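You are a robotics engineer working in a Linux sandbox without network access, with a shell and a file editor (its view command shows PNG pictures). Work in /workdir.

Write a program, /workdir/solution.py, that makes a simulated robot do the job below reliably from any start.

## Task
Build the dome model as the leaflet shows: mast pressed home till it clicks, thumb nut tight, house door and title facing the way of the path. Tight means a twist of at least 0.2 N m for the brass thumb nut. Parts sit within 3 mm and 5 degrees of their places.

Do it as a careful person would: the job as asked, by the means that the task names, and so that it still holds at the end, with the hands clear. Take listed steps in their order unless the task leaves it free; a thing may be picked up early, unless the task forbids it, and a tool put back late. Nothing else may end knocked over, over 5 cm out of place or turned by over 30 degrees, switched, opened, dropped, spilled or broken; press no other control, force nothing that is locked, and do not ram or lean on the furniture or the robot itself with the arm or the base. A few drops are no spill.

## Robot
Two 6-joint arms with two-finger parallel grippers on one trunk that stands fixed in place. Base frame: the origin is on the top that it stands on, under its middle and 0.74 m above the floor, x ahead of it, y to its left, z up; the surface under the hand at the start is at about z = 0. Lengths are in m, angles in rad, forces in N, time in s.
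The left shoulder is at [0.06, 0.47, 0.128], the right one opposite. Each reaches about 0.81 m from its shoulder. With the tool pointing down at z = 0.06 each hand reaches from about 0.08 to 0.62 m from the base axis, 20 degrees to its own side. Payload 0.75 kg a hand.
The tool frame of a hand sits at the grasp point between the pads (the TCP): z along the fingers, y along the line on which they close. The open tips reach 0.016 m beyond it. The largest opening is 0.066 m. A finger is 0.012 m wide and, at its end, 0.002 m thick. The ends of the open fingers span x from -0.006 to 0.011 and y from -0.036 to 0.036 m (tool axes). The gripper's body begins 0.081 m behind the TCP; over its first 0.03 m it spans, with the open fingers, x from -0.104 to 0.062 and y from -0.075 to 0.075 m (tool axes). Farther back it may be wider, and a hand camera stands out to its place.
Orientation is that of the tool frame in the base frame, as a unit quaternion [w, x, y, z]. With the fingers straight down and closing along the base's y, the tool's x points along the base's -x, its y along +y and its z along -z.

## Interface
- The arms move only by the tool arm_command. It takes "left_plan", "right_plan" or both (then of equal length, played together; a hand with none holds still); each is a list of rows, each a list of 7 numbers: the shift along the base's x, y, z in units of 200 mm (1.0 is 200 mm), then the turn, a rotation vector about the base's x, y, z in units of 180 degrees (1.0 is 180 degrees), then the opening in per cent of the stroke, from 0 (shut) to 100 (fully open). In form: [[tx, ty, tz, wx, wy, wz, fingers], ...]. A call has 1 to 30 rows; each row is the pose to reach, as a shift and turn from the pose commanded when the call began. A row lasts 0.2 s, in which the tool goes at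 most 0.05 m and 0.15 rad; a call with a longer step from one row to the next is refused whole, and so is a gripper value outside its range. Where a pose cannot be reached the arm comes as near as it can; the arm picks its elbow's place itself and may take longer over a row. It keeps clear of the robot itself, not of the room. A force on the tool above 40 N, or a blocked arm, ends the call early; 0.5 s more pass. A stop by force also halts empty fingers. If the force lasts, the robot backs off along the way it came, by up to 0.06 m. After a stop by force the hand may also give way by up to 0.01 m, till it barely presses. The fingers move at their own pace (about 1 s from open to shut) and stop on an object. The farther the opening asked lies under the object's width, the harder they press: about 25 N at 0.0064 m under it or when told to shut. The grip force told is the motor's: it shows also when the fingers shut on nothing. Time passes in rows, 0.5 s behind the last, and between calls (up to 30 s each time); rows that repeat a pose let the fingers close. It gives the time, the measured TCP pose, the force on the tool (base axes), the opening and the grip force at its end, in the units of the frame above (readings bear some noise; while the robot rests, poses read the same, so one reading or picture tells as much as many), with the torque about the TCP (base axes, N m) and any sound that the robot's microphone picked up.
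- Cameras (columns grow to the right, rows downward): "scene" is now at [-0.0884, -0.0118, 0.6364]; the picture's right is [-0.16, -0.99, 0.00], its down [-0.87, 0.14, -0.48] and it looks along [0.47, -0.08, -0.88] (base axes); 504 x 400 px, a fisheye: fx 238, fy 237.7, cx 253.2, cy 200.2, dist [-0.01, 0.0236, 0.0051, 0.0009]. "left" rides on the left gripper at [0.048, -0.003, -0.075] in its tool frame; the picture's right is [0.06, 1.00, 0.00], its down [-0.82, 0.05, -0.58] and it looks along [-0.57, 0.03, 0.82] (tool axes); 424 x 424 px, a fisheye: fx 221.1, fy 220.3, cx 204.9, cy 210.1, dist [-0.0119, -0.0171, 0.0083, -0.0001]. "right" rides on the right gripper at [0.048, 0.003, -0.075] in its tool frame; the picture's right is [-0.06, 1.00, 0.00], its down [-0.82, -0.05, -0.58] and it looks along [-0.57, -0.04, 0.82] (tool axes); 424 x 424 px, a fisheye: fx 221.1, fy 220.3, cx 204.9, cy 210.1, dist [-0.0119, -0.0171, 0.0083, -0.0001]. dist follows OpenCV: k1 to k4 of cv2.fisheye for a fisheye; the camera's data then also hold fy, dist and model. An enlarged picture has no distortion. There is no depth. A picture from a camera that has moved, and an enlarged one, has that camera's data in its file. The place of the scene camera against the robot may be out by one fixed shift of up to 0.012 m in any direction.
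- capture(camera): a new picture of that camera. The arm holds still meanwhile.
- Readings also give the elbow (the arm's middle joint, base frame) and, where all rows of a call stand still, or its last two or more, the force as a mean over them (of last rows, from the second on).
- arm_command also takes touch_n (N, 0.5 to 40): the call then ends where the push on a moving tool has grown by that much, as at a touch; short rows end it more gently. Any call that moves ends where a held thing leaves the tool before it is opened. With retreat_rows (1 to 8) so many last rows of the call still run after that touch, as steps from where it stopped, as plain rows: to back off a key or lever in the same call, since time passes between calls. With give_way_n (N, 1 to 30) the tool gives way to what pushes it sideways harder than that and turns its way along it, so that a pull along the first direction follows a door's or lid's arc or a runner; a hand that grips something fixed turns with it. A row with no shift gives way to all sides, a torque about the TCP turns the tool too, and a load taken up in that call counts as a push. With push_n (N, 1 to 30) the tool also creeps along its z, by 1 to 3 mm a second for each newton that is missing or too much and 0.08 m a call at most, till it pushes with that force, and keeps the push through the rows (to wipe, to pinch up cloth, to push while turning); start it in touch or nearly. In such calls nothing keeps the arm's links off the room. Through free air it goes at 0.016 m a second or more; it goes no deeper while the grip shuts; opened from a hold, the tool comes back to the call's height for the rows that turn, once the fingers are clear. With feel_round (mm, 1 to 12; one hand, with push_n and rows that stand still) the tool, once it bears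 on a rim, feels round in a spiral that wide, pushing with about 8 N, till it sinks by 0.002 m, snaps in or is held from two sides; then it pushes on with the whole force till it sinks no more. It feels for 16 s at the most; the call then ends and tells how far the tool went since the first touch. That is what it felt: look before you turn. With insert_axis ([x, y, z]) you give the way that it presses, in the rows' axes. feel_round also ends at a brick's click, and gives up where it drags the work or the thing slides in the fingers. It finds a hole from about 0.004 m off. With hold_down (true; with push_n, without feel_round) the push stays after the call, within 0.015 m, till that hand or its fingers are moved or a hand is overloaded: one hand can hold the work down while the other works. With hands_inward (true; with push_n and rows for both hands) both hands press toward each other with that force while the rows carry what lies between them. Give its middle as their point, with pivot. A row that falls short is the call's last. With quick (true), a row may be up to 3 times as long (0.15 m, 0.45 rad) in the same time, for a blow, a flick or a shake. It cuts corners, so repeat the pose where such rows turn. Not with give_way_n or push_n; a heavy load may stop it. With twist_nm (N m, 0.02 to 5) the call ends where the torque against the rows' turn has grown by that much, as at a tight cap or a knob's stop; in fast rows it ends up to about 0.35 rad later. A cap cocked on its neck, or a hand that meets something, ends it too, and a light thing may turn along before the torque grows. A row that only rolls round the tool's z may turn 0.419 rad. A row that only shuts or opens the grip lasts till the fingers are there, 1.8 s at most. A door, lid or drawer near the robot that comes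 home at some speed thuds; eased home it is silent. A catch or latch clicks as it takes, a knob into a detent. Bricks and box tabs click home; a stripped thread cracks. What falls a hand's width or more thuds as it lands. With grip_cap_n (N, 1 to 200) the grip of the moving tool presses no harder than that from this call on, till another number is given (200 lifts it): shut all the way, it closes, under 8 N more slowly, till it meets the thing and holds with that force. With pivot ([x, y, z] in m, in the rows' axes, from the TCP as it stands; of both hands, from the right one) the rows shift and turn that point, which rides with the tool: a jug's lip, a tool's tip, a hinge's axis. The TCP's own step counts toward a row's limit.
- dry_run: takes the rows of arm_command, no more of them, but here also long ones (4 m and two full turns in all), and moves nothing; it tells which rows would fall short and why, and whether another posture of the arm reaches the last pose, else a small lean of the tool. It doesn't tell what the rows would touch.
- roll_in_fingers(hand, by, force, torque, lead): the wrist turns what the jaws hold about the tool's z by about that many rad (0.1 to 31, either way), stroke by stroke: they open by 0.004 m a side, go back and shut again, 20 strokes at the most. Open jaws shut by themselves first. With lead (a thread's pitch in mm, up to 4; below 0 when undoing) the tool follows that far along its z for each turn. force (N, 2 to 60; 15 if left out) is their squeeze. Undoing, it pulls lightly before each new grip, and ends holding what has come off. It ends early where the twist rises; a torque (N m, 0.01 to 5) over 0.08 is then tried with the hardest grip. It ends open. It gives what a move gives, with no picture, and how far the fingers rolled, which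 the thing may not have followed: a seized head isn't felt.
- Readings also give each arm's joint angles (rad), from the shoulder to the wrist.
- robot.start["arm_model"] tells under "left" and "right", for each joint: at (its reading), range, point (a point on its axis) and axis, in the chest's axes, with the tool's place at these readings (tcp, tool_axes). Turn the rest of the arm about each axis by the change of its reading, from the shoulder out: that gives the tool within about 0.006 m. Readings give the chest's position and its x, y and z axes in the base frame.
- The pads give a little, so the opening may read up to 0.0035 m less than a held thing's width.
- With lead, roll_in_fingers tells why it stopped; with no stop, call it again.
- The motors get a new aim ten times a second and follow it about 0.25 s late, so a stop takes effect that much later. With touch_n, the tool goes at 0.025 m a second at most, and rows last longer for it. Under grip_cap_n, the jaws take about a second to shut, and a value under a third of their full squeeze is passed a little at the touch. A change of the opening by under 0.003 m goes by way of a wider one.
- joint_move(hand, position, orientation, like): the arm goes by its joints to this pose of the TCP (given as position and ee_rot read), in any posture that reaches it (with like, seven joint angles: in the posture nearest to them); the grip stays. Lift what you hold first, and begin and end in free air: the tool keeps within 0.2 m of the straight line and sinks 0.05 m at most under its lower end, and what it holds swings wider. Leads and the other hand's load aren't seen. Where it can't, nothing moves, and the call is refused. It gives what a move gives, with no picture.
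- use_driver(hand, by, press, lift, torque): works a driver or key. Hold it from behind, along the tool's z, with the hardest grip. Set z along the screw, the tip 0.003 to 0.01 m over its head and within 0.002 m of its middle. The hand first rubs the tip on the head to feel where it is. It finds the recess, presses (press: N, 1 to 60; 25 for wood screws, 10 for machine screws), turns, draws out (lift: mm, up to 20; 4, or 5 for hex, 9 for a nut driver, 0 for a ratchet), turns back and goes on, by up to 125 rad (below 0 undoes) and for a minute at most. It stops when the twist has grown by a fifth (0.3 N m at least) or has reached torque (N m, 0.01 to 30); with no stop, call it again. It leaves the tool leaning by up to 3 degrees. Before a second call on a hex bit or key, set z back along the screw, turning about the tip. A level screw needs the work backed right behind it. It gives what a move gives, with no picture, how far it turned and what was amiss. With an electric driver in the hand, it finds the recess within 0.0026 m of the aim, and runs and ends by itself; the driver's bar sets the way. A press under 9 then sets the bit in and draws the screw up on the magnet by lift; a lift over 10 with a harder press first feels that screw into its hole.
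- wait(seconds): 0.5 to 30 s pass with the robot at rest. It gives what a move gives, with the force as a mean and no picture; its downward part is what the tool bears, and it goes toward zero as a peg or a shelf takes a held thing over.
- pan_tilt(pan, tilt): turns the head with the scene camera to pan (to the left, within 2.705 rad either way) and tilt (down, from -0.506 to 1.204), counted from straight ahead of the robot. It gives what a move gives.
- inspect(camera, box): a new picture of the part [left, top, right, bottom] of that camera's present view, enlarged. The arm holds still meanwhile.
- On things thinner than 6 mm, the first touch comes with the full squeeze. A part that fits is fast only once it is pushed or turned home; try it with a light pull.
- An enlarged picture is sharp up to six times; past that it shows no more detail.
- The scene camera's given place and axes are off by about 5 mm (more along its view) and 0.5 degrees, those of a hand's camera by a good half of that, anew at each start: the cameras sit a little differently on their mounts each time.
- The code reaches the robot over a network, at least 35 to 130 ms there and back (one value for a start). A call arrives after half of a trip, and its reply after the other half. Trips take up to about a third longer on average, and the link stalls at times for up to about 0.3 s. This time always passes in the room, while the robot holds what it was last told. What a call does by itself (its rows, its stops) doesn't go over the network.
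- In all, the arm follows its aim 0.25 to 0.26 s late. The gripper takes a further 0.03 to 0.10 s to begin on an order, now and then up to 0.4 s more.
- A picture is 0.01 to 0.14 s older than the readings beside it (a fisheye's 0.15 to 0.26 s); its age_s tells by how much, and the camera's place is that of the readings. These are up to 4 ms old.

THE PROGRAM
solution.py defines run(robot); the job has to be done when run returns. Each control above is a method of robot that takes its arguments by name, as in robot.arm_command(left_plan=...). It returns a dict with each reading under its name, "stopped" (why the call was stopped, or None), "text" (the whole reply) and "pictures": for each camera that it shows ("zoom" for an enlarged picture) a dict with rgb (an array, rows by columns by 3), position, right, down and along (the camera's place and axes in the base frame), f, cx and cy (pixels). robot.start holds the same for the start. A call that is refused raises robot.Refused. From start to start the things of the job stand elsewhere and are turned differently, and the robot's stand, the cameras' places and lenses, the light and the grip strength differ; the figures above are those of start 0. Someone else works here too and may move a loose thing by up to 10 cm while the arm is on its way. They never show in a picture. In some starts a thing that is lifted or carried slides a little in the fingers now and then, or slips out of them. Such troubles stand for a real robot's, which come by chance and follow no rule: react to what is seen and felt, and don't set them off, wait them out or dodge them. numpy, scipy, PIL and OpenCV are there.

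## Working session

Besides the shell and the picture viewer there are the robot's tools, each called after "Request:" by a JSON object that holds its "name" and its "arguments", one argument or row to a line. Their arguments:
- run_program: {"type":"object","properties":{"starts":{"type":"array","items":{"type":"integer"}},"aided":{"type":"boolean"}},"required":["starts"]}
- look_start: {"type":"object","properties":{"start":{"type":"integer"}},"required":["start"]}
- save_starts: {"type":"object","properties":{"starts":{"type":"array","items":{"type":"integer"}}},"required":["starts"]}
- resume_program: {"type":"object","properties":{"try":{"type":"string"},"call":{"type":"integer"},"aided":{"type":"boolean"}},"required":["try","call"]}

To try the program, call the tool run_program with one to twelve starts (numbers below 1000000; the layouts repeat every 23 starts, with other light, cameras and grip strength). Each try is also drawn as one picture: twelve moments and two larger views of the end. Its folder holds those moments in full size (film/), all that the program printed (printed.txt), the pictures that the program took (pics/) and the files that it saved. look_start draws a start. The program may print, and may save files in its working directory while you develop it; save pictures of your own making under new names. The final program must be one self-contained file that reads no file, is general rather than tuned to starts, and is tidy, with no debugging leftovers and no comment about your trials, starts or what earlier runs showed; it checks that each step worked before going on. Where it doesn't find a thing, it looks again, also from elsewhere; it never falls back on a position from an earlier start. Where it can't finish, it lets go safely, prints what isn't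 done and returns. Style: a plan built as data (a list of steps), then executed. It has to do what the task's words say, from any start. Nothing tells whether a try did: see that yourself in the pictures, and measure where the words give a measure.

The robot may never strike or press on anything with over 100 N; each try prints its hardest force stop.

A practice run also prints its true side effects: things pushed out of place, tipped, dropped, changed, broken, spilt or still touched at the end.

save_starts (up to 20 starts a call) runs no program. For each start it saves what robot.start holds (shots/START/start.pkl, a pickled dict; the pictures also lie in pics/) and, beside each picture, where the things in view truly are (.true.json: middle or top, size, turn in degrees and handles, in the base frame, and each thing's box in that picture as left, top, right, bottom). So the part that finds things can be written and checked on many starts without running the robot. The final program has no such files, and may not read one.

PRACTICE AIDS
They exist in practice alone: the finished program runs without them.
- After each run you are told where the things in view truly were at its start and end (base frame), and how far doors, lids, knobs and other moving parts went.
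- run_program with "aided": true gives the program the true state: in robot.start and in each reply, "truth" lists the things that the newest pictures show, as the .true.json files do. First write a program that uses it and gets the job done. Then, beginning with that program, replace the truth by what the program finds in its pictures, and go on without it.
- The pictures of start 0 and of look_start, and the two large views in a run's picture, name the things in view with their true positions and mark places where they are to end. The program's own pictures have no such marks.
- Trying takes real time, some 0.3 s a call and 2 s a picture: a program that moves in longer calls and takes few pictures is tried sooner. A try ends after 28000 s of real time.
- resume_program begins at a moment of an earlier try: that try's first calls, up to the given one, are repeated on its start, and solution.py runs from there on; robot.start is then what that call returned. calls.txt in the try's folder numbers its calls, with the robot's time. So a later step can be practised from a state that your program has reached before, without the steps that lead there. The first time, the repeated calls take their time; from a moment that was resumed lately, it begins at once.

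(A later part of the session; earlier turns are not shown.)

```bash
cd /workdir && sed -i "s/elif w=='shut': .*/elif w=='shut': out+=' shut'+t.split()[-2]\n    elif w=='near': pass\n    elif w=='nut': x=nums(t); out+=f' N{x[2]:.1f}(h{np.hypot(*x[4:6]):.1f},{x[6]:.0f})'\n    elif w=='wring': x=nums(t); out+=f' W{x[0]:.2f}:'+(','.join(f'{v:.0f}' for v in x[-9:]) if x[1:].max()>8 else f'{x[1:].max():.0f}')/" dev/tr.py && python3 dev/tr.py 024 | cut -c1-2500
```

```text
== 024_start11

21 nut 0.64 r0r0 L1.1 L1.2 C20>0.2/1.6 shut26.1 L0.7T L2.7T L0.4 C15>5.9/0.6 lower(0.2,z5.7,0.2d) N5.7(h0.3,27) N5.6(h0.4,27) W0.07:2 N5.3(h1.7,25) shut25.7 N5.3(h2.0,25) W0.12:0,0,2,1,6,3,9 N4.3(h1.7,23) shut25.7 N4.2(h1.6,23) W0.04:7 N3.4(h0.6,22) shut26.1 N3.3(h1.3,22) W0.06:4 N2.4(h0.4,20) L2.0 L2.8 L1.4 L0.2 C17>0.3/1.3 shut26.1 N2.3(h1.2,23) W0.05:4 N1.5(h0.8,23) shut26.1 N1.5(h0.4,23) W0.07:6 N0.6(h0.4,23) shut26.1 N0.6(h0.7,24) W0.04:8 N-0.2(h0.6,24) L0.4 L3.6 L0.2 C8>0.6/0.9 shut25.7 N-0.4(h0.4,20) W0.03:7,13,17,20,24,19,6,17,22 N-1.0(h4.8,20) L2.7 L5.4 L0.9 C18>-1.5/0.8 shut26.1 N-1.0(h0.9,18) W0.08:15,6,8,18,28,26,18,18,19 check(0.6,z-0.9,0.8d)
334 ring 0.78 r0r0 L1.6 L4.9 L0.6 C16>-0.5/0.7 shut7.9 L1.9 L2.1 L1.9 L1.2 C13>-0.8/1.6 lower(0.6,z-0.2,0.5d) check(0.9,z-0.4,0.1d)
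392 title 1.05 l10l10 L2.5 L1.2 L0.6 C18>0.2/1.2 shut3.0 L2.8T L1.0T L0.6 C11>0.3/1.2 lower(1.5,z0.2,0.5d) |444 front [100. 130.5] check(1.5,z0.2,179.9d)
498 title 2.35 l10l10@50 l10l10 L2.6 L3.1 L1.4 L0.9 C16>-0.1/0.7 shut3.0 L1.8 L3.3 L0.8 C4>-1.1/2.8 lower(2.1,z-0.9,1.2d) |562 front [164. 198.5] check(3.0,z-0.7,179.3d)
568 title 0.17 l10l10 L4.4 L0.5 C20>-0.6/0.8 shut3.0 L0.6T L5.9T L0.3 C12>6.0/1.3 lower(1.3,z5.8,0.7d) F614(0.58) L3.1T L4.7T L1.0 L0.6 C12>7.1/1.5 lower(1.6,z6.3,4.4d) F630(0.55) L7.6T L4.6T L0.9 L0.6 C12>8.7/1.8 F640(0.54) lower(1.7,z8.6,1.1d) |641 TROUBLE the title does not go in
653 title 0.23 l35l19 F659(0.57) L3.2T L1.1 L1.1 L0.8 C11>10.0/1.8 lower(2.4,z8.8,1.1d) L1.8T L7.6 L0.8 L0.9 L0.4 C11>0.9/5.9 lower(5.1,z1.2,2.2d) F696(0.58) L0.4T L6.6 L1.1 L0.4 C11>0.4/5.2 lower(5.0,z0.5,3.4d) |710 TROUBLE the title does not go in
735 title 2.4 l34l25@14 r10r10 L3.5T L5.1T L0.8 C3>-0.6/1.9 lower(1.7,z-0.8,0.6d) |760 front [205.5 163.5] check(1.8,z-0.0,1.0d)
773 title 0.39 l20l20 L2.4 L1.2 L0.9 C18>0.3/1.3 shut3.0 L4.2 L1.6 L0.6 C12>0.1/1.3 lower(1.2,z-0.3,0.5d) |825 front [67. 67.] check(1.1,z0.1,0.7d)
825 red tree 0.26 l20l20 L4.1T L3.8 L0.9 C17>-1.1/3.4 shut34.0 L5.1T L4.7 L0.6 C15>13.0/1.7 lower(1.8,z12.9,1.2d) L1.9 L3.3 L0.6 C19>7.1/0.7 lower(0.1,z7.0,1.8d) L3.8 L5.8T L1.2 L0.5 C16>-0.2/2.3 lower(1.6,z-0.1,0.6d) check(1.4,z0.1,0.2d)
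916 green tree 1 3.71 l30l30@2 r0r0 L1.5 L1.3 L1.0 C17>0.2/0.9 shut33.7 L2.6 |951 left hand out of reach, approached as far as the arm can: row 3 (row 3: the arm is stretched; short by 0.006 m and 0.0 rad) |951 TROUBLE the left arm was stopped: out of reach |952 left hand out of reach, approached as far as the arm can: row 3 (row 3: the arm is stretched; short by 0.011 m and 0.017 rad) G111 |952 TROUBLE the left arm fell short |963 TROUBLE no grasp takes the green tree 1 to its place |969 TROUBLE no grasp takes the green tree 1 to its place |975 TROUBLE no grasp takes the green tree 1 to its place |981 TROUBLE no grasp takes the green tree 1 to its place |987 TROUBLE no grasp takes the green tree 1 to its place
987 green tree 1 0.29 l35l29 L0.6 L1.9 C5>-0.2/1.9 lower(0.7,z-0.5,0.3d) |1012 real 1214 cpu 52
```

View /workdir/runs/024_start11/film.png

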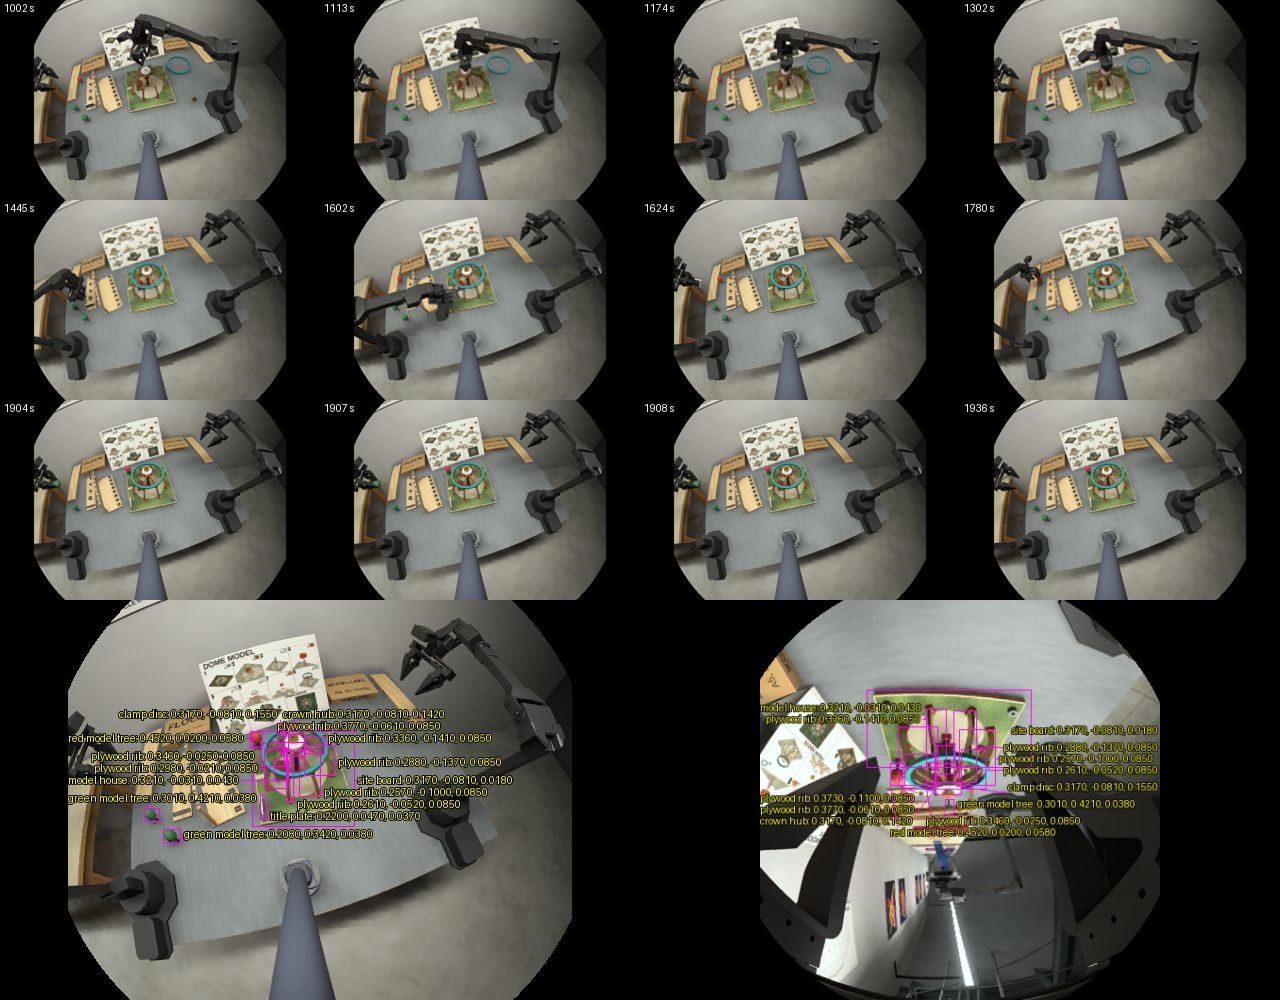

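```bash
cd /workdir && sed -n '/def title_faces/,/^$/p;/def board_faces/,/^    return/p;/def holder_faces/,/^    return/p' src/25_parts.py; grep -n "_AT\b" src/25_parts.py | head; cat dev/sh.py | head -50; python3 dev/sh.py 024:11 380 442 443 444 f444 560 561 562 f562 612 613 614 f614
```

```text
def board_faces():
    """The origin is in the middle of the lawn; the path runs toward -y."""
    faces = slab(300, 269.7, -18, 0, 1.5, "pine")
    faces += [(rectangle(293.7, 263.4, 0.02), "lawn"), (circle(91.3, 0.06, 64), "sand")]
    faces += put([(rectangle(17, 51.7, 0.04), "sand")], -8.1, -105.85)
    for angle in RIB_ANGLES:
        faces += put(put(pocket(14.8, 6.8, 3.55, 12, 1.2, 3, "orange"), RIB_RADIUS), yaw=angle)
    faces += pocket(14.6, 14.6, 4.05, 16, 1.3, 3, "orange")
    faces += put(pocket(45, 37, 3.2, 6, 1.1, 2.5, "grey"), *HOUSE_AT)
    faces += put(pocket(61, 5, 3.2, 8, 1.0, 2.5, "grey"), *TITLE_AT)
    for place in (RED_TREE_AT, *GREEN_TREES_AT):
        faces += put(tube(10.05, 4.25, 0, 13, "grey", 24, "dark"), *place)
    return faces
def holder_faces():
    """The origin is under the mast."""
    faces = put(slab(72, 280, -8, 0, 1, "pine"), 0, 60) + pocket(14.8, 14.8, 3.27, 15, 1.2, 3, "grey")
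    faces += put(pocket(61.3, 5.2, 3.2, 9, 1, 2.5, "grey"), *HOLDER_TITLE_AT)
    for y in (60, 120, 180):
        faces += put(tube(9.85, 4.3, 0, 12, "grey", 24, "dark"), 0, y)
    return faces
def title_faces():
    """The print is on the face toward -y."""
    sheet = [(x, -2.03, z) for x, z in ((-28, 11), (28, 11), (28, 33), (-28, 33))]
    return block(60, 4, 0, 34, "white") + [(sheet, "navy")]

4:HOUSE_AT, TITLE_AT = (0.0, -50.0), (106.0, -119.0)
5:RED_TREE_AT, GREEN_TREES_AT = (-126.0, -111.0), ((-126.0, 111.0), (126.0, 111.0))
6:RACK_ROW, HOLDER_TITLE_AT = 34.0 * (np.arange(8) - 3.5), (0.0, -60.0)
17:    faces += put(pocket(45, 37, 3.2, 6, 1.1, 2.5, "grey"), *HOUSE_AT)
18:    faces += put(pocket(61, 5, 3.2, 8, 1.0, 2.5, "grey"), *TITLE_AT)
19:    for place in (RED_TREE_AT, *GREEN_TREES_AT):
39:    faces += put(pocket(61.3, 5.2, 3.2, 9, 1, 2.5, "grey"), *HOLDER_TITLE_AT)
"""sh.py RUN[:START] SIZE n n fN ...   n: picture of call n; fN: all views of the fit logged at call N with overlay"""
from kit import *
def rundir(a):
    r,_,s=a.partition(':'); return glob.glob(f'/workdir/runs/{int(r):03d}_start{s or "*"}')[0]
@functools.cache
def logof(d): return pickle.load(open(d+'/log.pkl','rb'))
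@functools.cache
def picfiles(d):
    fs=sorted((f for f in glob.glob(d+'/pics/*.png') if int(os.path.basename(f).split('_')[0])),key=lambda f:int(os.path.basename(f).split('_')[0]))
    ns=[x[0] for x in logof(d)[0] if x[1] in('capture','inspect')]; return dict(zip(ns[::-1],fs[::-1]))
def pic(d,n):
    f=picfiles(d)[n]; p=json.load(open(f[:-4]+'.json')); p['rgb']=np.array(Image.open(f).convert('RGB')); return p
class Fake:
    def __init__(s,st): s.start=st
def restore(d,f):
    b=Builder(Fake(pickle.load(open(d+'/start.pkl','rb'))))
    for n,T in f['poses'].items(): b.things[n].parent=None; b.things[n].T=T; b.things[n].known=True
    for a,(T,gap,err,q) in zip(b.rig.arms,f['hands']):
        a.hand.T=T; a.gap=gap; a.errors=err; a.q=q
        for s,x in a.fingers.items(): x.T=shift(0,s*gap/2)
    return b,[View(pic(d,n),Body('e',None,E)) for n,E in zip(f['ns'],f['eyes'])]
if __name__=='__main__':
    d=rundir(sys.argv[1]); size=int(sys.argv[2]); ims=[]
    for a in sys.argv[3:]:
        if a[0]=='f':
            n,_,k=a[1:].partition('.'); f=[f for f in logof(d)[1] if int(n) in f['ns']][-1]; b,vs=restore(d,f)
            for i,v in enumerate(vs):
                if not k or str(i) in k: ims.append(overlay(v,[b.things[w] for w in f['wanted']],[x for x in b.rig.scene() if not(x.shape is PALM and norm(x.at-v.eye.at)<.1)]))
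        else: ims.append(pic(d,int(a))['rgb'])
    mont(ims,'/workdir/v/a.png',max(1,min(1800//size,4)),size)
```

View /workdir/v/a.png

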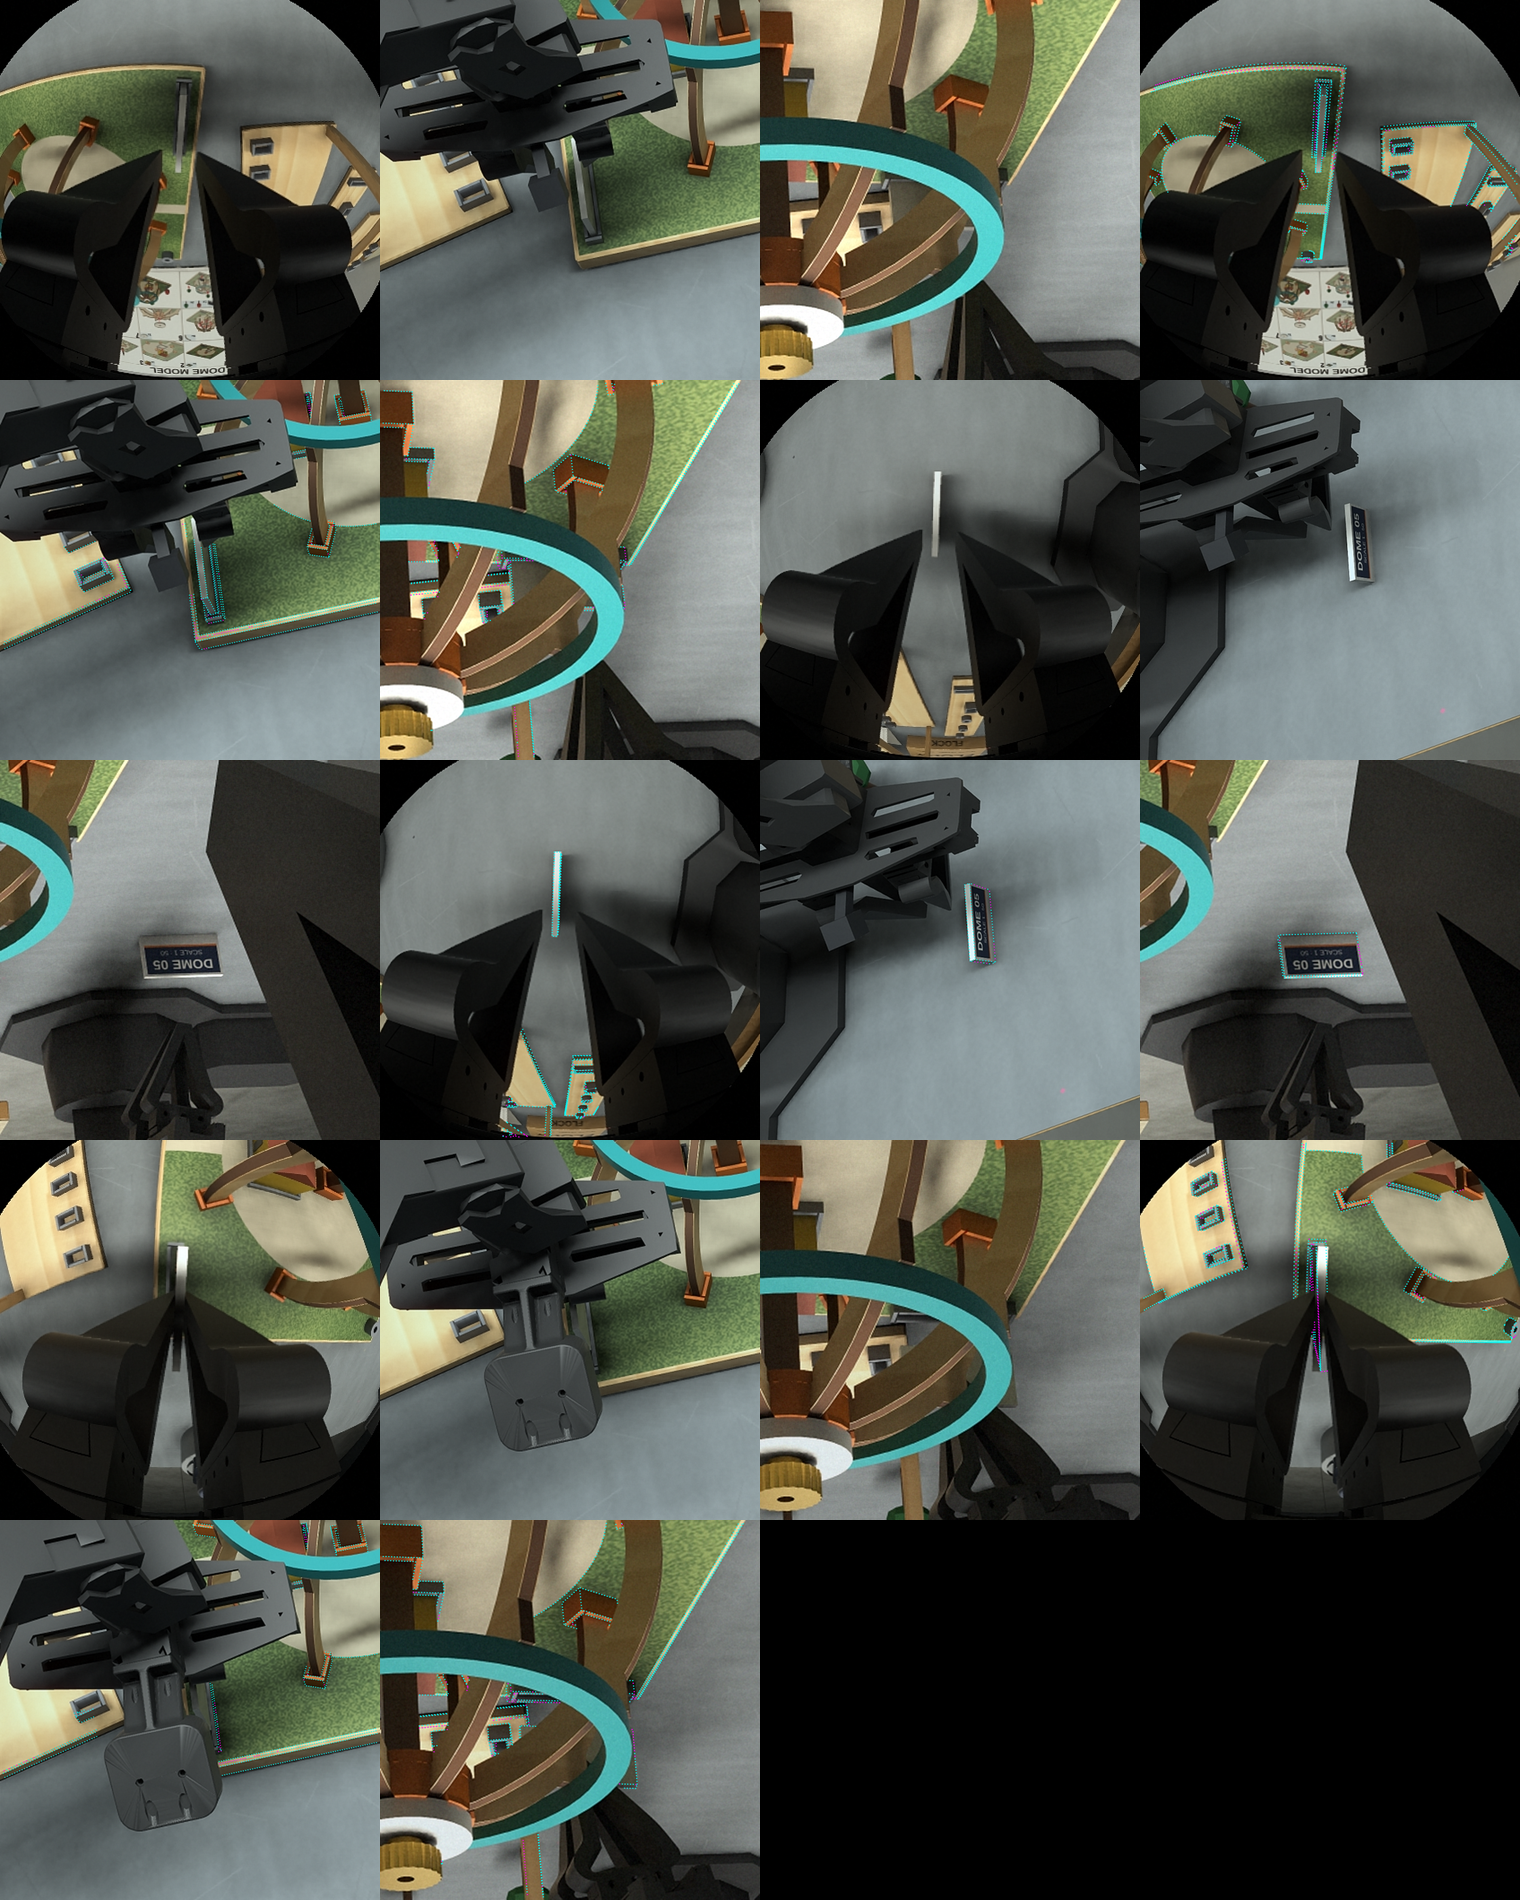

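```bash
cd /workdir && cat src/30_fit.py src/35_find.py; sed -n '/def house_faces/,/^    return/p;/def tree_faces/,/^    return/p' src/25_parts.py
```

```text
# ---------------------------------------------------------------- fitting shapes to pictures

class Body:
    """A rigid thing with a pose in the frame of its parent (none: the world, whose z = 0 is the table)."""

    def __init__(self, name, shape=None, T=None, parent=None):
        self.name, self.shape, self.parent = name, shape, parent
        self.T = np.eye(4) if T is None else T

    @property
    def world(self):
        return self.T if self.parent is None else self.parent.world @ self.T

    @property
    def at(self):
        return self.world[:3, 3]

    def chain(self):
        return [self] + (self.parent.chain() if self.parent else [])

    def attach(self, parent, world=None):
        world = self.world if world is None else world
        self.parent, self.T = parent, inv(parent.world) @ world if parent else world


class View:
    """A picture with its lens; eye is the body that stands for the camera."""

    def __init__(self, picture, eye):
        self.rgb, self.eye = np.ascontiguousarray(picture["rgb"]), eye
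        self.focal = np.array([picture["f"], picture.get("fy", picture["f"])], float)
        self.centre = np.array([picture["cx"], picture["cy"]], float)
        self.dist = picture.get("dist")
        self.size = np.array(self.rgb.shape[1::-1])
        self.smooth = cv2.GaussianBlur(self.rgb.astype(np.float32), (0, 0), 0.7)

    def _bend(self, angle):
        return 1 + sum(k * angle ** (2 * i + 2) for i, k in enumerate(self.dist))

    def project(self, points):
        """Pixels of points that are given in the camera's axes."""
        if self.dist is None:
            return points[..., :2] / np.maximum(points[..., 2:], 1e-4) * self.focal + self.centre
        off = np.maximum(np.linalg.norm(points[..., :2], axis=-1, keepdims=True), 1e-9)
        angle = np.minimum(np.arctan2(off, points[..., 2:]), 1.4)
        return points[..., :2] / off * angle * self._bend(angle) * self.focal + self.centre

    def rays(self, pixels):
        flat = (np.asarray(pixels, float) - self.centre) / self.focal
        if self.dist is None:
            return unit(np.concatenate([flat, np.ones_like(flat[..., :1])], -1))
        angle = off = np.linalg.norm(flat, axis=-1, keepdims=True)
        for _ in range(6):
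            angle = off / self._bend(np.minimum(angle, 1.4))
        return np.concatenate([unit(flat) * np.sin(angle), np.cos(angle)], -1)

    def pixels(self, points):
        return self.project(apply(inv(self.eye.world), points))

    def on_level(self, pixels, z):
        """Where the rays of these pixels meet the level z of the world."""
        T = self.eye.world
        rays = self.rays(pixels) @ T[:3, :3].T
        return T[:3, 3] + rays * (z - T[2, 3]) / np.minimum(rays[..., 2:], -1e-3)

    def inside(self, pixels, margin=3):
        ok = ((pixels > margin) & (pixels < self.size - 1 - margin)).all(-1)
        return ok & (np.linalg.norm((pixels - self.centre) / self.focal, axis=-1) < (1.0 if self.dist is not None else 1.7))

    def colours(self, pixels):
        grid = np.asarray(pixels, np.float32).reshape(len(pixels), -1, 2)
        taken = cv2.remap(self.smooth, grid, None, cv2.INTER_LINEAR, borderMode=cv2.BORDER_REPLICATE)
        return taken.reshape(*np.shape(pixels)[:-1], 3)


def first_hits(tris, rays):
    """For each ray from the origin, the distance to the nearest triangle and its index (-1: none)."""
    sides = np.cross(np.roll(tris, -1, 1), np.roll(tris, -2, 1))
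    volume = (tris[:, 0] * sides[:, 0]).sum(1)
    usable = (np.abs(volume) > 1e-16) & (tris[..., 2] > 0).any(1)
    sides /= np.where(usable, volume, 1)[:, None, None]
    flat = tris[..., :2] / np.maximum(tris[..., 2:], 1e-6)
    low, high = flat.min(1), flat.max(1)
    spots = rays[:, :2] / np.maximum(rays[:, 2:], 1e-6)
    nearness, index = np.zeros(len(rays)), np.full(len(rays), -1)
    splits = max(1, int(np.sqrt(len(rays) / 120)))
    for strip in np.array_split(np.argsort(spots[:, 0]), splits):
        for tile in np.array_split(strip[np.argsort(spots[strip, 1])], splits):
            near = np.flatnonzero(usable & (high >= spots[tile].min(0)).all(1) & (low <= spots[tile].max(0)).all(1))
            if len(near):
                a, b, c = (sides[near, i] @ rays[tile].T for i in range(3))
                hit = (a + b + c) * ((a >= 0) & (b >= 0) & (c >= 0))
                nearness[tile] = hit.max(0)
                index[tile] = np.where(nearness[tile] > 0, near[hit.argmax(0)], -1)
    return 1 / np.maximum(nearness, 1e-3), index


def tone(rgb):
    """Log brightness and two log colour ratios: steps in these do not depend on exposure or colour cast."""
    r, g, b = np.moveaxis(np.log(np.maximum(rgb, 0) + 10.0), -1, 0)
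    return np.stack([(r + g + b) / 3, r - g, (r + g) / 2 - b], -1)


class Outline:
    """Points on the edges of some bodies that a view should show, with the step in tone across each."""

    def __init__(self, view, bodies, scene, most=450):
        self.view, self.bodies = view, bodies
        to_eye = inv(view.eye.world)
        found = [self._candidates(body, to_eye @ body.world, most) for body in bodies]
        self.owner = np.concatenate([np.full(len(f[0]), i) for i, f in enumerate(found)])
        self.local, self.along, self.edge = (np.concatenate(x) for x in zip(*found))
        self.step = np.zeros((len(self.owner), 3))
        if not len(self.owner):
            return
        scene = [body for body in dict.fromkeys([*bodies, *scene]) if body is not view.eye.parent]
        tris = np.concatenate([apply(to_eye @ body.world, body.shape.tris) for body in scene])
        paints = np.concatenate([body.shape.paints for body in scene])
        normals = unit(np.cross(tris[:, 1] - tris[:, 0], tris[:, 2] - tris[:, 0]))
        normals *= -np.sign((normals * tris[:, 0]).sum(1, keepdims=True))
        lit = paints * (0.48 + 0.52 * np.clip(normals @ to_eye[:3, 2], -0.3, 1))[:, None]
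        tones = tone(np.vstack([lit, PAINT["table"]]))
        points, pixels, across = self.place()
        rays = np.concatenate([unit(points), view.rays(pixels - 1.5 * across), view.rays(pixels + 1.5 * across)])
        depth, index = (x.reshape(3, -1) for x in first_hits(tris, rays))
        self.step = tones[index[2]] - tones[index[1]]
        same = (np.abs(self.step).sum(1) < 0.01) & (np.abs((normals[index[1]] * normals[index[2]]).sum(1)) > 0.9)
        finger = (paints[index[1:]] == PAINT["black"]).all(-1) & (index[1:] >= 0)
        own = np.array([(body.shape.paints[0] == PAINT["black"]).all() for body in bodies])[self.owner]
        keep = (depth[0] > np.linalg.norm(points, axis=1) - 0.6 * MM) & ~same & (own | ~finger.any(0))
        for name in ("owner", "local", "along", "edge", "step"):
            setattr(self, name, getattr(self, name)[keep])

    def _candidates(self, body, T, most):
        shape, view = body.shape, self.view
        ends, wings = apply(T, shape.ends), apply(T, shape.wings)
        side = np.einsum("ej,ewj->ew", np.cross(ends[:, 0], ends[:, 1]), wings)
        drawn = np.flatnonzero((shape.sharp | (side[:, 0] * side[:, 1] > 0)) & (ends[..., 2] > 0.01).any(1))
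        lengths = np.arccos(np.clip((unit(ends[drawn, 0]) * unit(ends[drawn, 1])).sum(1), -1, 1)) * view.focal[0]
        marks = np.cumsum(lengths)
        spots = np.arange(1.5, marks[-1] if len(marks) else 0, 3.0)
        which = np.searchsorted(marks, spots)
        part, edge = 1 - (marks[which] - spots) / lengths[which], drawn[which]
        along = shape.ends[edge, 1] - shape.ends[edge, 0]
        local = shape.ends[edge, 0] + part[:, None] * along
        points = apply(T, local)
        seen = np.flatnonzero(view.inside(view.project(points)) & (points[:, 2] > 0.02))
        seen = seen[::len(seen) // (2 * most) + 1]
        return local[seen], unit(along[seen]), np.c_[edge, part][seen]

    def place(self):
        """The points in the camera's axes, their pixels, and the picture's direction across each edge."""
        to_eye = inv(self.view.eye.world)
        T = np.array([to_eye @ body.world for body in self.bodies])[self.owner]
        points = np.einsum("nij,nj->ni", T[:, :3, :3], self.local) + T[:, :3, 3]
        pixels = self.view.project(points)
        along = unit(self.view.project(points + 1e-5 * np.einsum("nij,nj->ni", T[:, :3, :3], self.along)) - pixels)
        return points, pixels, along[:, ::-1] * (-1, 1)

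    def search(self, pixels, across, reach, choices=4):
        """The likeliest edges in the picture across each point: their offsets in pixels and their merits."""
        steps = np.arange(-reach - 3, reach + 4)
        lines = pixels[:, None] + steps[:, None] * across[:, None]
        beside = across[:, None, ::-1] * (1, -1)
        colours = sum(self.view.colours(lines + k * beside) for k in (-1.2, 0, 1.2)) / 3
        slope = np.linalg.norm(colours[:, 3:-1] - colours[:, 1:-3], axis=2)
        before, here, after = slope[:, :-2], slope[:, 1:-1], slope[:, 2:]
        tones = tone(colours)
        seen, step = (tones[:, 5:-1] + tones[:, 6:] - tones[:, 1:-5] - tones[:, :-6]) / 2, self.step[:, None]
        colour = np.linalg.norm(step[..., 1:], axis=2, keepdims=True)
        loose = 0.3 * colour + 0.2 * np.abs(seen[..., :1])
        slack = np.concatenate([0.35 + 0.4 * np.abs(step[..., :1]) + 0 * loose, 0.12 + loose, 0.15 + loose], 2)
        merit = np.exp(-0.5 * (((seen - 0.9 * step) / slack) ** 2).sum(2))
        merit *= np.clip((np.linalg.norm(seen, axis=2) - 0.06) / 0.15, 0, 1) * np.clip((here - 3) / 8, 0, 1)
        merit *= (here >= before) & (here > after) & self.view.inside(lines[:, 3:-3], 1)
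        offsets = steps[3:-3] + np.clip(0.5 * (before - after) / np.minimum(before - 2 * here + after, -1e-6), -0.5, 0.5)
        best = np.argsort(-merit, axis=1)[:, :choices]
        return np.take_along_axis(offsets, best, 1), np.take_along_axis(merit, best, 1)

    def slopes(self, points, pixels, across, free):
        """How far each point moves across its edge, in pixels, for small moves of the free bodies."""
        eye = self.view.eye.world
        push = np.stack([((self.view.project(points + 1e-6 * e) - pixels) * across).sum(1) for e in np.eye(3)], 1)
        push, places = push @ eye[:3, :3].T / 1e-6, apply(eye, points)
        columns = []
        for body in free:
            sign = np.array([body in b.chain() for b in self.bodies], float)[self.owner] - (body in self.view.eye.chain())
            T = body.world
            columns.append(sign[:, None] * np.c_[push @ T[:3, :3], np.cross(places - T[:3, 3], push) @ T[:3, :3]])
        return np.concatenate(columns, 1)


class Fit:
    """Moves the free bodies until the edges of the wanted ones lie on those in the pictures.

    free gives the covariance of each body's present pose, in its own axes; scene lists what else may hide an edge.
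    """

    def __init__(self, views, wanted, free, scene=(), reaches=(24, 8, 4), tries=6):
        self.free, self.rng = list(free), np.random.default_rng(0)
        self.scale = block_diag(*(np.linalg.cholesky(free[body]) for body in self.free))
        first = [body.T.copy() for body in self.free]
        for stage, reach in enumerate(reaches):
            if stage < 2:
                self.outlines = [o for o in (Outline(v, wanted, scene) for v in views) if len(o.owner)]
            if not self.outlines:
                self.hit, self.owner, self.cov, self.score = np.zeros(0), np.zeros(0), self.scale @ self.scale.T, 0.0
                break
            moved = np.concatenate([six_of(inv(T) @ body.T) for T, body in zip(first, self.free)])
            change = self.scale @ self._solve(reach, np.linalg.solve(self.scale, moved), tries if stage == 0 else 1)
            for body, six in zip(self.free, change.reshape(-1, 6)):
                body.T = body.T @ nudge(six)
        self.wanted = list(wanted)

    def _solve(self, reach, moved, tries):
        rows = []
        for outline in self.outlines:
            points, pixels, across = outline.place()
            rows.append((outline.slopes(points, pixels, across, self.free) @ self.scale,
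                         *outline.search(pixels, across, reach), outline.owner))
        J, offsets, merits, self.owner = (np.concatenate(x) for x in zip(*rows))
        best = None
        for attempt in range(tries):
            x = np.zeros(len(moved))
            widths = np.geomspace(max(reach * 0.5, 1.0), 0.7, 9 if reach > 5 else 4)
            if attempt:
                x = self.rng.normal(size=len(x))
                x *= min(1.0, 0.45 * reach / max(np.sqrt(np.mean((J @ x) ** 2)), 1e-9))
                widths = np.geomspace(max(reach * 0.25, 1.0), 0.7, 9)
            for width in widths:
                weights = merits * np.exp(-0.5 * ((offsets - (J @ x)[:, None]) / width) ** 2)
                weights /= weights.sum(1, keepdims=True) + 0.06
                trust = 0.15 / (width ** 2 + 0.5)
                info = trust * (J.T * weights.sum(1)) @ J + np.eye(len(x))
                x = np.linalg.solve(info, trust * J.T @ (weights * offsets).sum(1) - moved)
            near = (merits * np.exp(-0.5 * ((offsets - (J @ x)[:, None]) / 1.2) ** 2)).max(1)
            score = np.log1p(near / 0.1).sum() - 2 * ((x + moved) ** 2).sum()
            if best is None or score > best[0]:
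                best = score, x, info, near
        self.score, x, info, near = best
        self.hit = near > 0.06
        self.cov = self.scale @ np.linalg.solve(info, self.scale.T)
        return x

    def support(self, body):
        """The share of the body's visible edges that the pictures bear out."""
        hits = self.hit[self.owner == self.wanted.index(body)]
        return float(hits.sum() / (len(hits) + 8))

    def doubt(self, body):
        """The covariance that is left of a free body's pose."""
        i = 6 * self.free.index(body)
        return self.cov[i:i + 6, i:i + 6]


# ---------------------------------------------------------------- searching pictures by colour

TABLE_GRID = np.stack(np.meshgrid(np.arange(-0.06, 0.74, 0.0025), np.arange(-0.66, 0.66, 0.0025), indexing="ij"), -1)
SHADES = {PAINT["brass"]: (-0.45, 0.5), PAINT["knurl"]: (-0.8, 0.3), PAINT["walnut"]: (-0.8, 0.0), PAINT["white"]: (-0.2, 0.15)}


def on_table(z):
    return np.dstack([TABLE_GRID, np.full(TABLE_GRID.shape[:2], z)])


def white_balance(view):
    """The factors that give the table, the commonest thing in view, its known colour."""
    pixels = view.pixels(on_table(0.0)[30:230:3, 30:-30:3])
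    colours = view.colours(pixels)[view.inside(pixels)]
    tones = tone(colours)
    centre = np.median(tones, axis=0)
    for width in (0.3, 0.15, 0.1):
        near = np.linalg.norm((tones - centre) * (0.3, 1, 1), axis=1) < width
        centre = np.median(tones[near], axis=0)
    return np.array(PAINT["table"]) / np.median(colours[near], axis=0)


def likeness(tones, paint):
    """How well these tones agree with a paint, lit or in shade: 0 to 1."""
    own = tone(np.array(paint, float))
    off = tones - own
    off[..., 0] -= np.clip(off[..., 0], *SHADES.get(tuple(paint), (-0.3, 0.15)))
    hue = unit(own[1:])
    off[..., 1:] -= 0.6 * (off[..., 1:] @ hue)[..., None] * hue * min(1.0, norm(own[1:]) / 0.4)
    return np.exp(-0.5 * ((off / (0.16, *[0.06 + 0.06 * norm(own[1:])] * 2)) ** 2).sum(-1))


def exposure(whole, close):
    """How much brighter the whole view shows what is in an enlarged picture from the same camera."""
    pixels = np.stack(np.meshgrid(*(np.linspace(0.1, 0.9, 20) * size for size in close.size)), -1)
    return np.median((whole.colours(whole.project(close.rays(pixels))) + 1) / (close.colours(pixels) + 1))


def steps_in(tones):
    """The steps in tone along the rows and columns of a picture, weak ones made nearly as large as strong ones."""
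    steps = np.dstack(np.gradient(tones, axis=(0, 1)))
    return (steps / (np.linalg.norm(steps, axis=2, keepdims=True) + 0.06)).astype(np.float32)


class Search:
    """Looks for a thing, with what stands in it, in one view; covers are triangles that hide it."""

    def __init__(self, view, balance, group, covers):
        self.view, self.balance, self.kind = view, balance, group[0].kind
        self.tris = np.concatenate([apply(inv(group[0].world) @ member.world, member.shape.tris) for member in group])
        self.paints = np.concatenate([member.shape.paints for member in group])
        covers = apply(inv(view.eye.world), covers)
        self.covered = np.zeros(view.size[::-1], np.uint8)
        for corners in view.project(covers[(unit(covers)[..., 2] > 0.4).all(1)]):
            cv2.fillConvexPoly(self.covered, np.round(corners).astype(np.int32), 1)

    def _sample(self, pixels):
        """The tones at these pixels, and whether each is open to view."""
        column, row = np.moveaxis(np.clip(np.round(pixels), 0, self.view.size - 1).astype(int), -1, 0)
        return tone(self.view.colours(pixels) * self.balance), self.view.inside(pixels, 0) & (self.covered[row, column] == 0)

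    def _points_in(self, key, count=50):
        tris, rng = self.tris[(self.paints == PAINT[key]).all(1)], np.random.default_rng(0)
        areas = np.linalg.norm(np.cross(tris[:, 1] - tris[:, 0], tris[:, 2] - tris[:, 0]), axis=1)
        return (rng.dirichlet((1, 1, 1), count)[:, None] @ rng.choice(tris, count, p=areas / areas.sum()))[:, 0]

    def spots(self, count):
        """Places where the thing's key colours show as its shape would put them, best first."""
        kind, size = self.kind, max(1, int(self.kind.radius / 0.06))
        pitch, points = 0.0025 * size, {key: self._points_in(key) for key in kind.keys}

        @functools.cache
        def level(key, centimetres):
            tones, clear = self._sample(self.view.pixels(on_table(centimetres / 100 + 0.004)[::size, ::size]))
            return (likeness(tones, PAINT[key]) * clear).astype(np.float32)

        def share(key, T):
            cells = np.round(apply(T, points[key]) / (pitch, pitch, 0.01)).astype(int)
            return sum(np.roll(level(key, z), (-x, -y), (0, 1)) for x, y, z in cells) / len(cells)

        poses = [turn_z(yaw) @ rest for rest in kind.rests for yaw in kind.yaws(rest, 30 / size)]
        heat = functools.reduce(np.maximum, (sum(np.sqrt(share(key, T)) for key in kind.keys) ** 2 for T in poses))
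        width = max(0.4 * kind.radius, 0.01) / pitch
        heat -= 0.8 * cv2.GaussianBlur(heat, (0, 0), 2 * width)
        peaks = (heat == cv2.dilate(heat, np.ones((2 * int(width) + 1,) * 2))) & (heat > 0.01)
        places = on_table(apply(kind.rests[0], kind.middle)[2])[::size, ::size]
        return places[peaks][np.argsort(-heat[peaks])[:count]]

    def guesses(self, spot, level, cells=64, slide=16):
        """For each way of resting on the level near the spot: poses with how well they match, best first."""
        view, kind = self.view, self.kind
        to_eye, pixel = inv(view.eye.world), view.pixels(spot)
        pitch = 2.3 * kind.radius / norm(apply(to_eye, spot)) * view.focal[0] / cells
        steps = (np.arange(cells + 2 * slide) - (cells + 2 * slide - 1) / 2) * pitch
        grid = pixel + np.stack(np.meshgrid(steps, steps), -1)
        rays = view.rays(grid[slide:-slide, slide:-slide]).reshape(-1, 3)
        tones, clear = self._sample(grid)
        paints, painted = np.unique(self.paints, axis=0, return_inverse=True)
        likes = [np.where(clear, likeness(tones, paint), 0.25).astype(np.float32) for paint in paints]
        seen = steps_in(tones) * clear[..., None]
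        for rest in kind.rests:
            height, found = level + apply(rest, kind.middle)[2], []
            for yaw in kind.yaws(rest, 6 if kind.radius > 0.1 else 12):
                T = shift(*view.on_level(pixel, height)[:2], level) @ turn_z(yaw) @ rest
                index = first_hits(apply(to_eye @ T, self.tris), rays)[1].reshape(cells, cells)
                drawn = steps_in(tone(np.vstack([self.paints, PAINT["table"]]))[index])
                score = sum(cv2.matchTemplate(seen[..., i], drawn[..., i], cv2.TM_CCORR) for i in range(6))
                score *= 0.7 / ((drawn ** 2).sum() + 1)
                masks = [((painted.ravel()[index] == i) & (index >= 0)).astype(np.float32) for i in range(len(likes))]
                weights = np.array([mask.sum() for mask in masks]) ** 0.8 + 1e-6
                for like, mask, weight in zip(likes, masks, 0.5 * weights / weights.sum()):
                    score += float(weight) * cv2.matchTemplate(like, mask / max(mask.sum(), 1), cv2.TM_CCORR)
                _, best, _, place = cv2.minMaxLoc(score)
                T[:3, 3] += view.on_level(pixel + (np.array(place) - slide) * pitch, height) - view.on_level(pixel, height)
                found.append((best, T))
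            yield sorted(found, key=FIRST, reverse=True)
def house_faces():
    """The door is in the wall toward -y."""
    gables = [np.array([(x, -18, 32), (x, 18, 32), (x, 0, 46)]) for x in (-22, 22)]
    faces = block(44, 36, 0, 32, "yellow") + loft(gables, "roof")
    return faces + put(block(9, 1, 7.1, 24.2, "dark"), -9, -18) + put(block(11, 1, 15.1, 24.2, "dark"), 9, -18)
def tree_faces(paint):
    trunk = loft([circle(3, 0, 16), circle(3.8, 1, 16), circle(3.8, 33, 16)], "burnt")
    crown = ((7, 33), (16, 38), (18, 44.3), (18, 58.3), (14, 69), (5, 76))
    return trunk + loft([circle(r, z, 9) for r, z in crown], paint)
```

```bash
cd /workdir && python3 dev/tr.py 024 568 645 -v | grep -v "creep\|leg" | cut -c1-200 | head -40; cat dev/cr.py; python3 dev/cr.py 024:11 440 601:30,15,65,65 f601.0:30,15,65,65 612:30,15,65,65 f612.0:30,15,65,65 628:30,15,65,65 f628.0:30,15,65,65 629:35,35,75,85 f629.1:35,35,75,85
```

```text
== 024_start11
568 plan title 0.17 [(0, 'l', 2, 10), (1, 'l', 2, 10)]
572 fit [570, 571, 572] title:0.93 rack:0.84 holder:0.94 | left hand[-0. -0.4 -0.3 0.2 -0.1 -0.1] right hand[-0.1 0.1 0.1 0. -0. 0. ] title[-0.2 -1. -0.4 -1.1 0.1 -0. ]
576 fit [574, 575, 576] title:0.92 rack:0.86 holder:0.95 | left hand[-0.1 0.2 -0.2 0.1 0. -0.1] right hand[-0.1 0. 0.1 0. -0. -0. ] title[-0. 0.2 0. 0.5 0.3 -0.2]
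576 line 19.8 [-0.4 4.4 0. ] [1.4 0.4 -0.4] 
577 line 3.7 [-0.5 0.1 0.1] [1.4 0.3 -0.6] 
585 near title [-0.1 0.5 -0.6 -1.4 -0.2 0.7]
586 shut title 3.0 [0]
588 plan title 0.1 [(0, 'l', 152, 10), (1, 'l', 152, 10)]
595 fit [593, 594, 595] title:0.68 board:0.90 rack:0.87 holder:0.33 | left hand[-0.5 -0.6 0.5 0.2 -0.2 0.1] right hand[0.1 -0.3 0.3 0.1 0. 0. ] title[-0.5 0.4 0.9 0.6 1.3 -0.3] board[0.1 -0.1 0. -0. -
599 fit [597, 598, 599] title:0.74 board:0.91 rack:0.87 holder:0.18 | left hand[-0. -0.1 -0. -0. -0.1 0. ] right hand[0.1 -0. 0. -0. -0. -0. ] title[1.2 -0.2 -0.6 -0.3 -1.6 0. ] board[0. -0. 0. 0. -0.
599 line 9.3 [-0.4 0. -0. -0.4 -0.4 -0. ] [-0.5 -1.4 0.4] T
600 line 7.4 [-4.9 3.2 -0. -4.9 3. -0. ] [0.3 -1.4 0.2] T
601 line 1.0 [-0.3 0.1 -0. -0.3 0.1 -0. ] [-0.2 -0. 0. ] 
609 fit [607, 608, 609] title:0.79 board:0.90 rack:0.87 holder:0.15 | left hand[0. 0.1 -0. 0. -0.1 0. ] right hand[0.3 0. -0.1 0. -0. 0. ] title[0.3 -0.1 -0.3 -0.4 -0.6 0.2] board[-0. 0.2 -0. 0. 0. 0.
609 lowered title 6.0 [1.2 0.5 5.8 0.7]
614 fit [612, 613, 614] title:0.58 board:0.91 rack:0.89 holder:0.25 | left hand[-0.1 0. 0. 0.1 -0.1 0. ] right hand[0. 0. 0.1 -0. 0. 0. ] title[0.7 -2.4 0.4 -7. -3.7 4.6] board[0.1 0.1 0. 0. -0. -0. ]
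614 line 13.5 [1. -1.8 0. 1.1 2.9 0. ] [-7.1 -3.3 -4.3] T
615 line 16.7 [-4.3 1.7 -0. -4.3 1.8 -0. ] [1.6 0.3 -0.1] T
616 line -0.5 [-0.2 1. 0. -0.2 0.7 0. ] [0.2 0.2 0.3] 
617 line 0.6 [0. -0.5 -0. -0. -0.6 -0. ] [0. 0.1 0.2] 
625 fit [623, 624, 625] title:0.64 board:0.92 rack:0.87 holder:0.27 | left hand[0.3 0.5 -0.1 0. -0. 0. ] right hand[0.3 -0.2 -0. -0. -0. -0. ] title[0.3 -1.9 -1.1 -3.9 1.4 0.8] board[-0. 0. -0. 0. 0. 
625 lowered title 7.1 [-0.4 -1.6 6.3 4.4]
630 fit [628, 629, 630] title:0.55 board:0.89 rack:0.86 holder:0.20 | left hand[-0. 0.1 0.1 0.1 -0.1 -0.1] right hand[-0. -0. -0. -0. 0. 0.] title[-0.4 -0.3 0.8 -0.3 -1.3 -0.8] board[0. 0. 0. 0. -0. -
630 line 16.9 [2.2 7.3 0. 2.1 6.2 0. ] [0.2 -1.2 1.1] T
631 line 13.2 [-4.4 0.3 -0. -4.5 -0.8 -0. ] [1.3 -0.8 1. ] T
632 line -0.6 [0.3 -0.8 0. 0.3 -0.5 0. ] [-0.2 -0.2 -0.2] 
633 line 0.9 [0.1 -0.6 -0. 0.1 -0.5 -0. ] [0.1 0. -0.1] 
640 fit [638, 639, 640] title:0.54 board:0.90 rack:0.86 holder:0.10 | left hand[0.1 0.1 -0.1 0. -0. -0. ] right hand[0.2 -0.1 -0. -0. -0. -0. ] title[1.6 0.2 -0.4 0.4 -0.5 -0.5] board[-0.1 0. -0. 0. 0
640 lowered title 8.7 [0.9 1.5 8.6 1.1]
641 TROUBLE the title does not go in

"""cr.py RUN:START SIZE n:x0,y0,x1,y1 (fractions %) ..."""
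from sh import *
d=rundir(sys.argv[1]); size=int(sys.argv[2]); ims=[]
for a in sys.argv[3:]:
    n,_,box=a.partition(':'); im=pic(d,int(n))['rgb']; h,w=im.shape[:2]
    x0,y0,x1,y1=[float(x)/100 for x in box.split(',')] if box else (0,0,1,1)
    im=im[int(y0*h):int(y1*h),int(x0*w):int(x1*w)]; im=(255*(im/255.)**0.7).astype(np.uint8)
    ims.append(cv2.resize(im,(size,size),interpolation=cv2.INTER_CUBIC))
mont(ims,'/workdir/v/a.png',max(1,min(1600//size,4)),size)Traceback (most recent call last):
  File "/workdir/dev/cr.py", line 5, in <module>
    n,_,box=a.partition(':'); im=pic(d,int(n))['rgb']; h,w=im.shape[:2]
                                 ~~~^^^^^^^^^^
  File "/workdir/dev/sh.py", line 12, in pic
    f=picfiles(d)[n]; p=json.load(open(f[:-4]+'.json')); p['rgb']=np.array(Image.open(f).convert('RGB')); return p
      ~~~~~~~~~~~^^^
KeyError: 601
```

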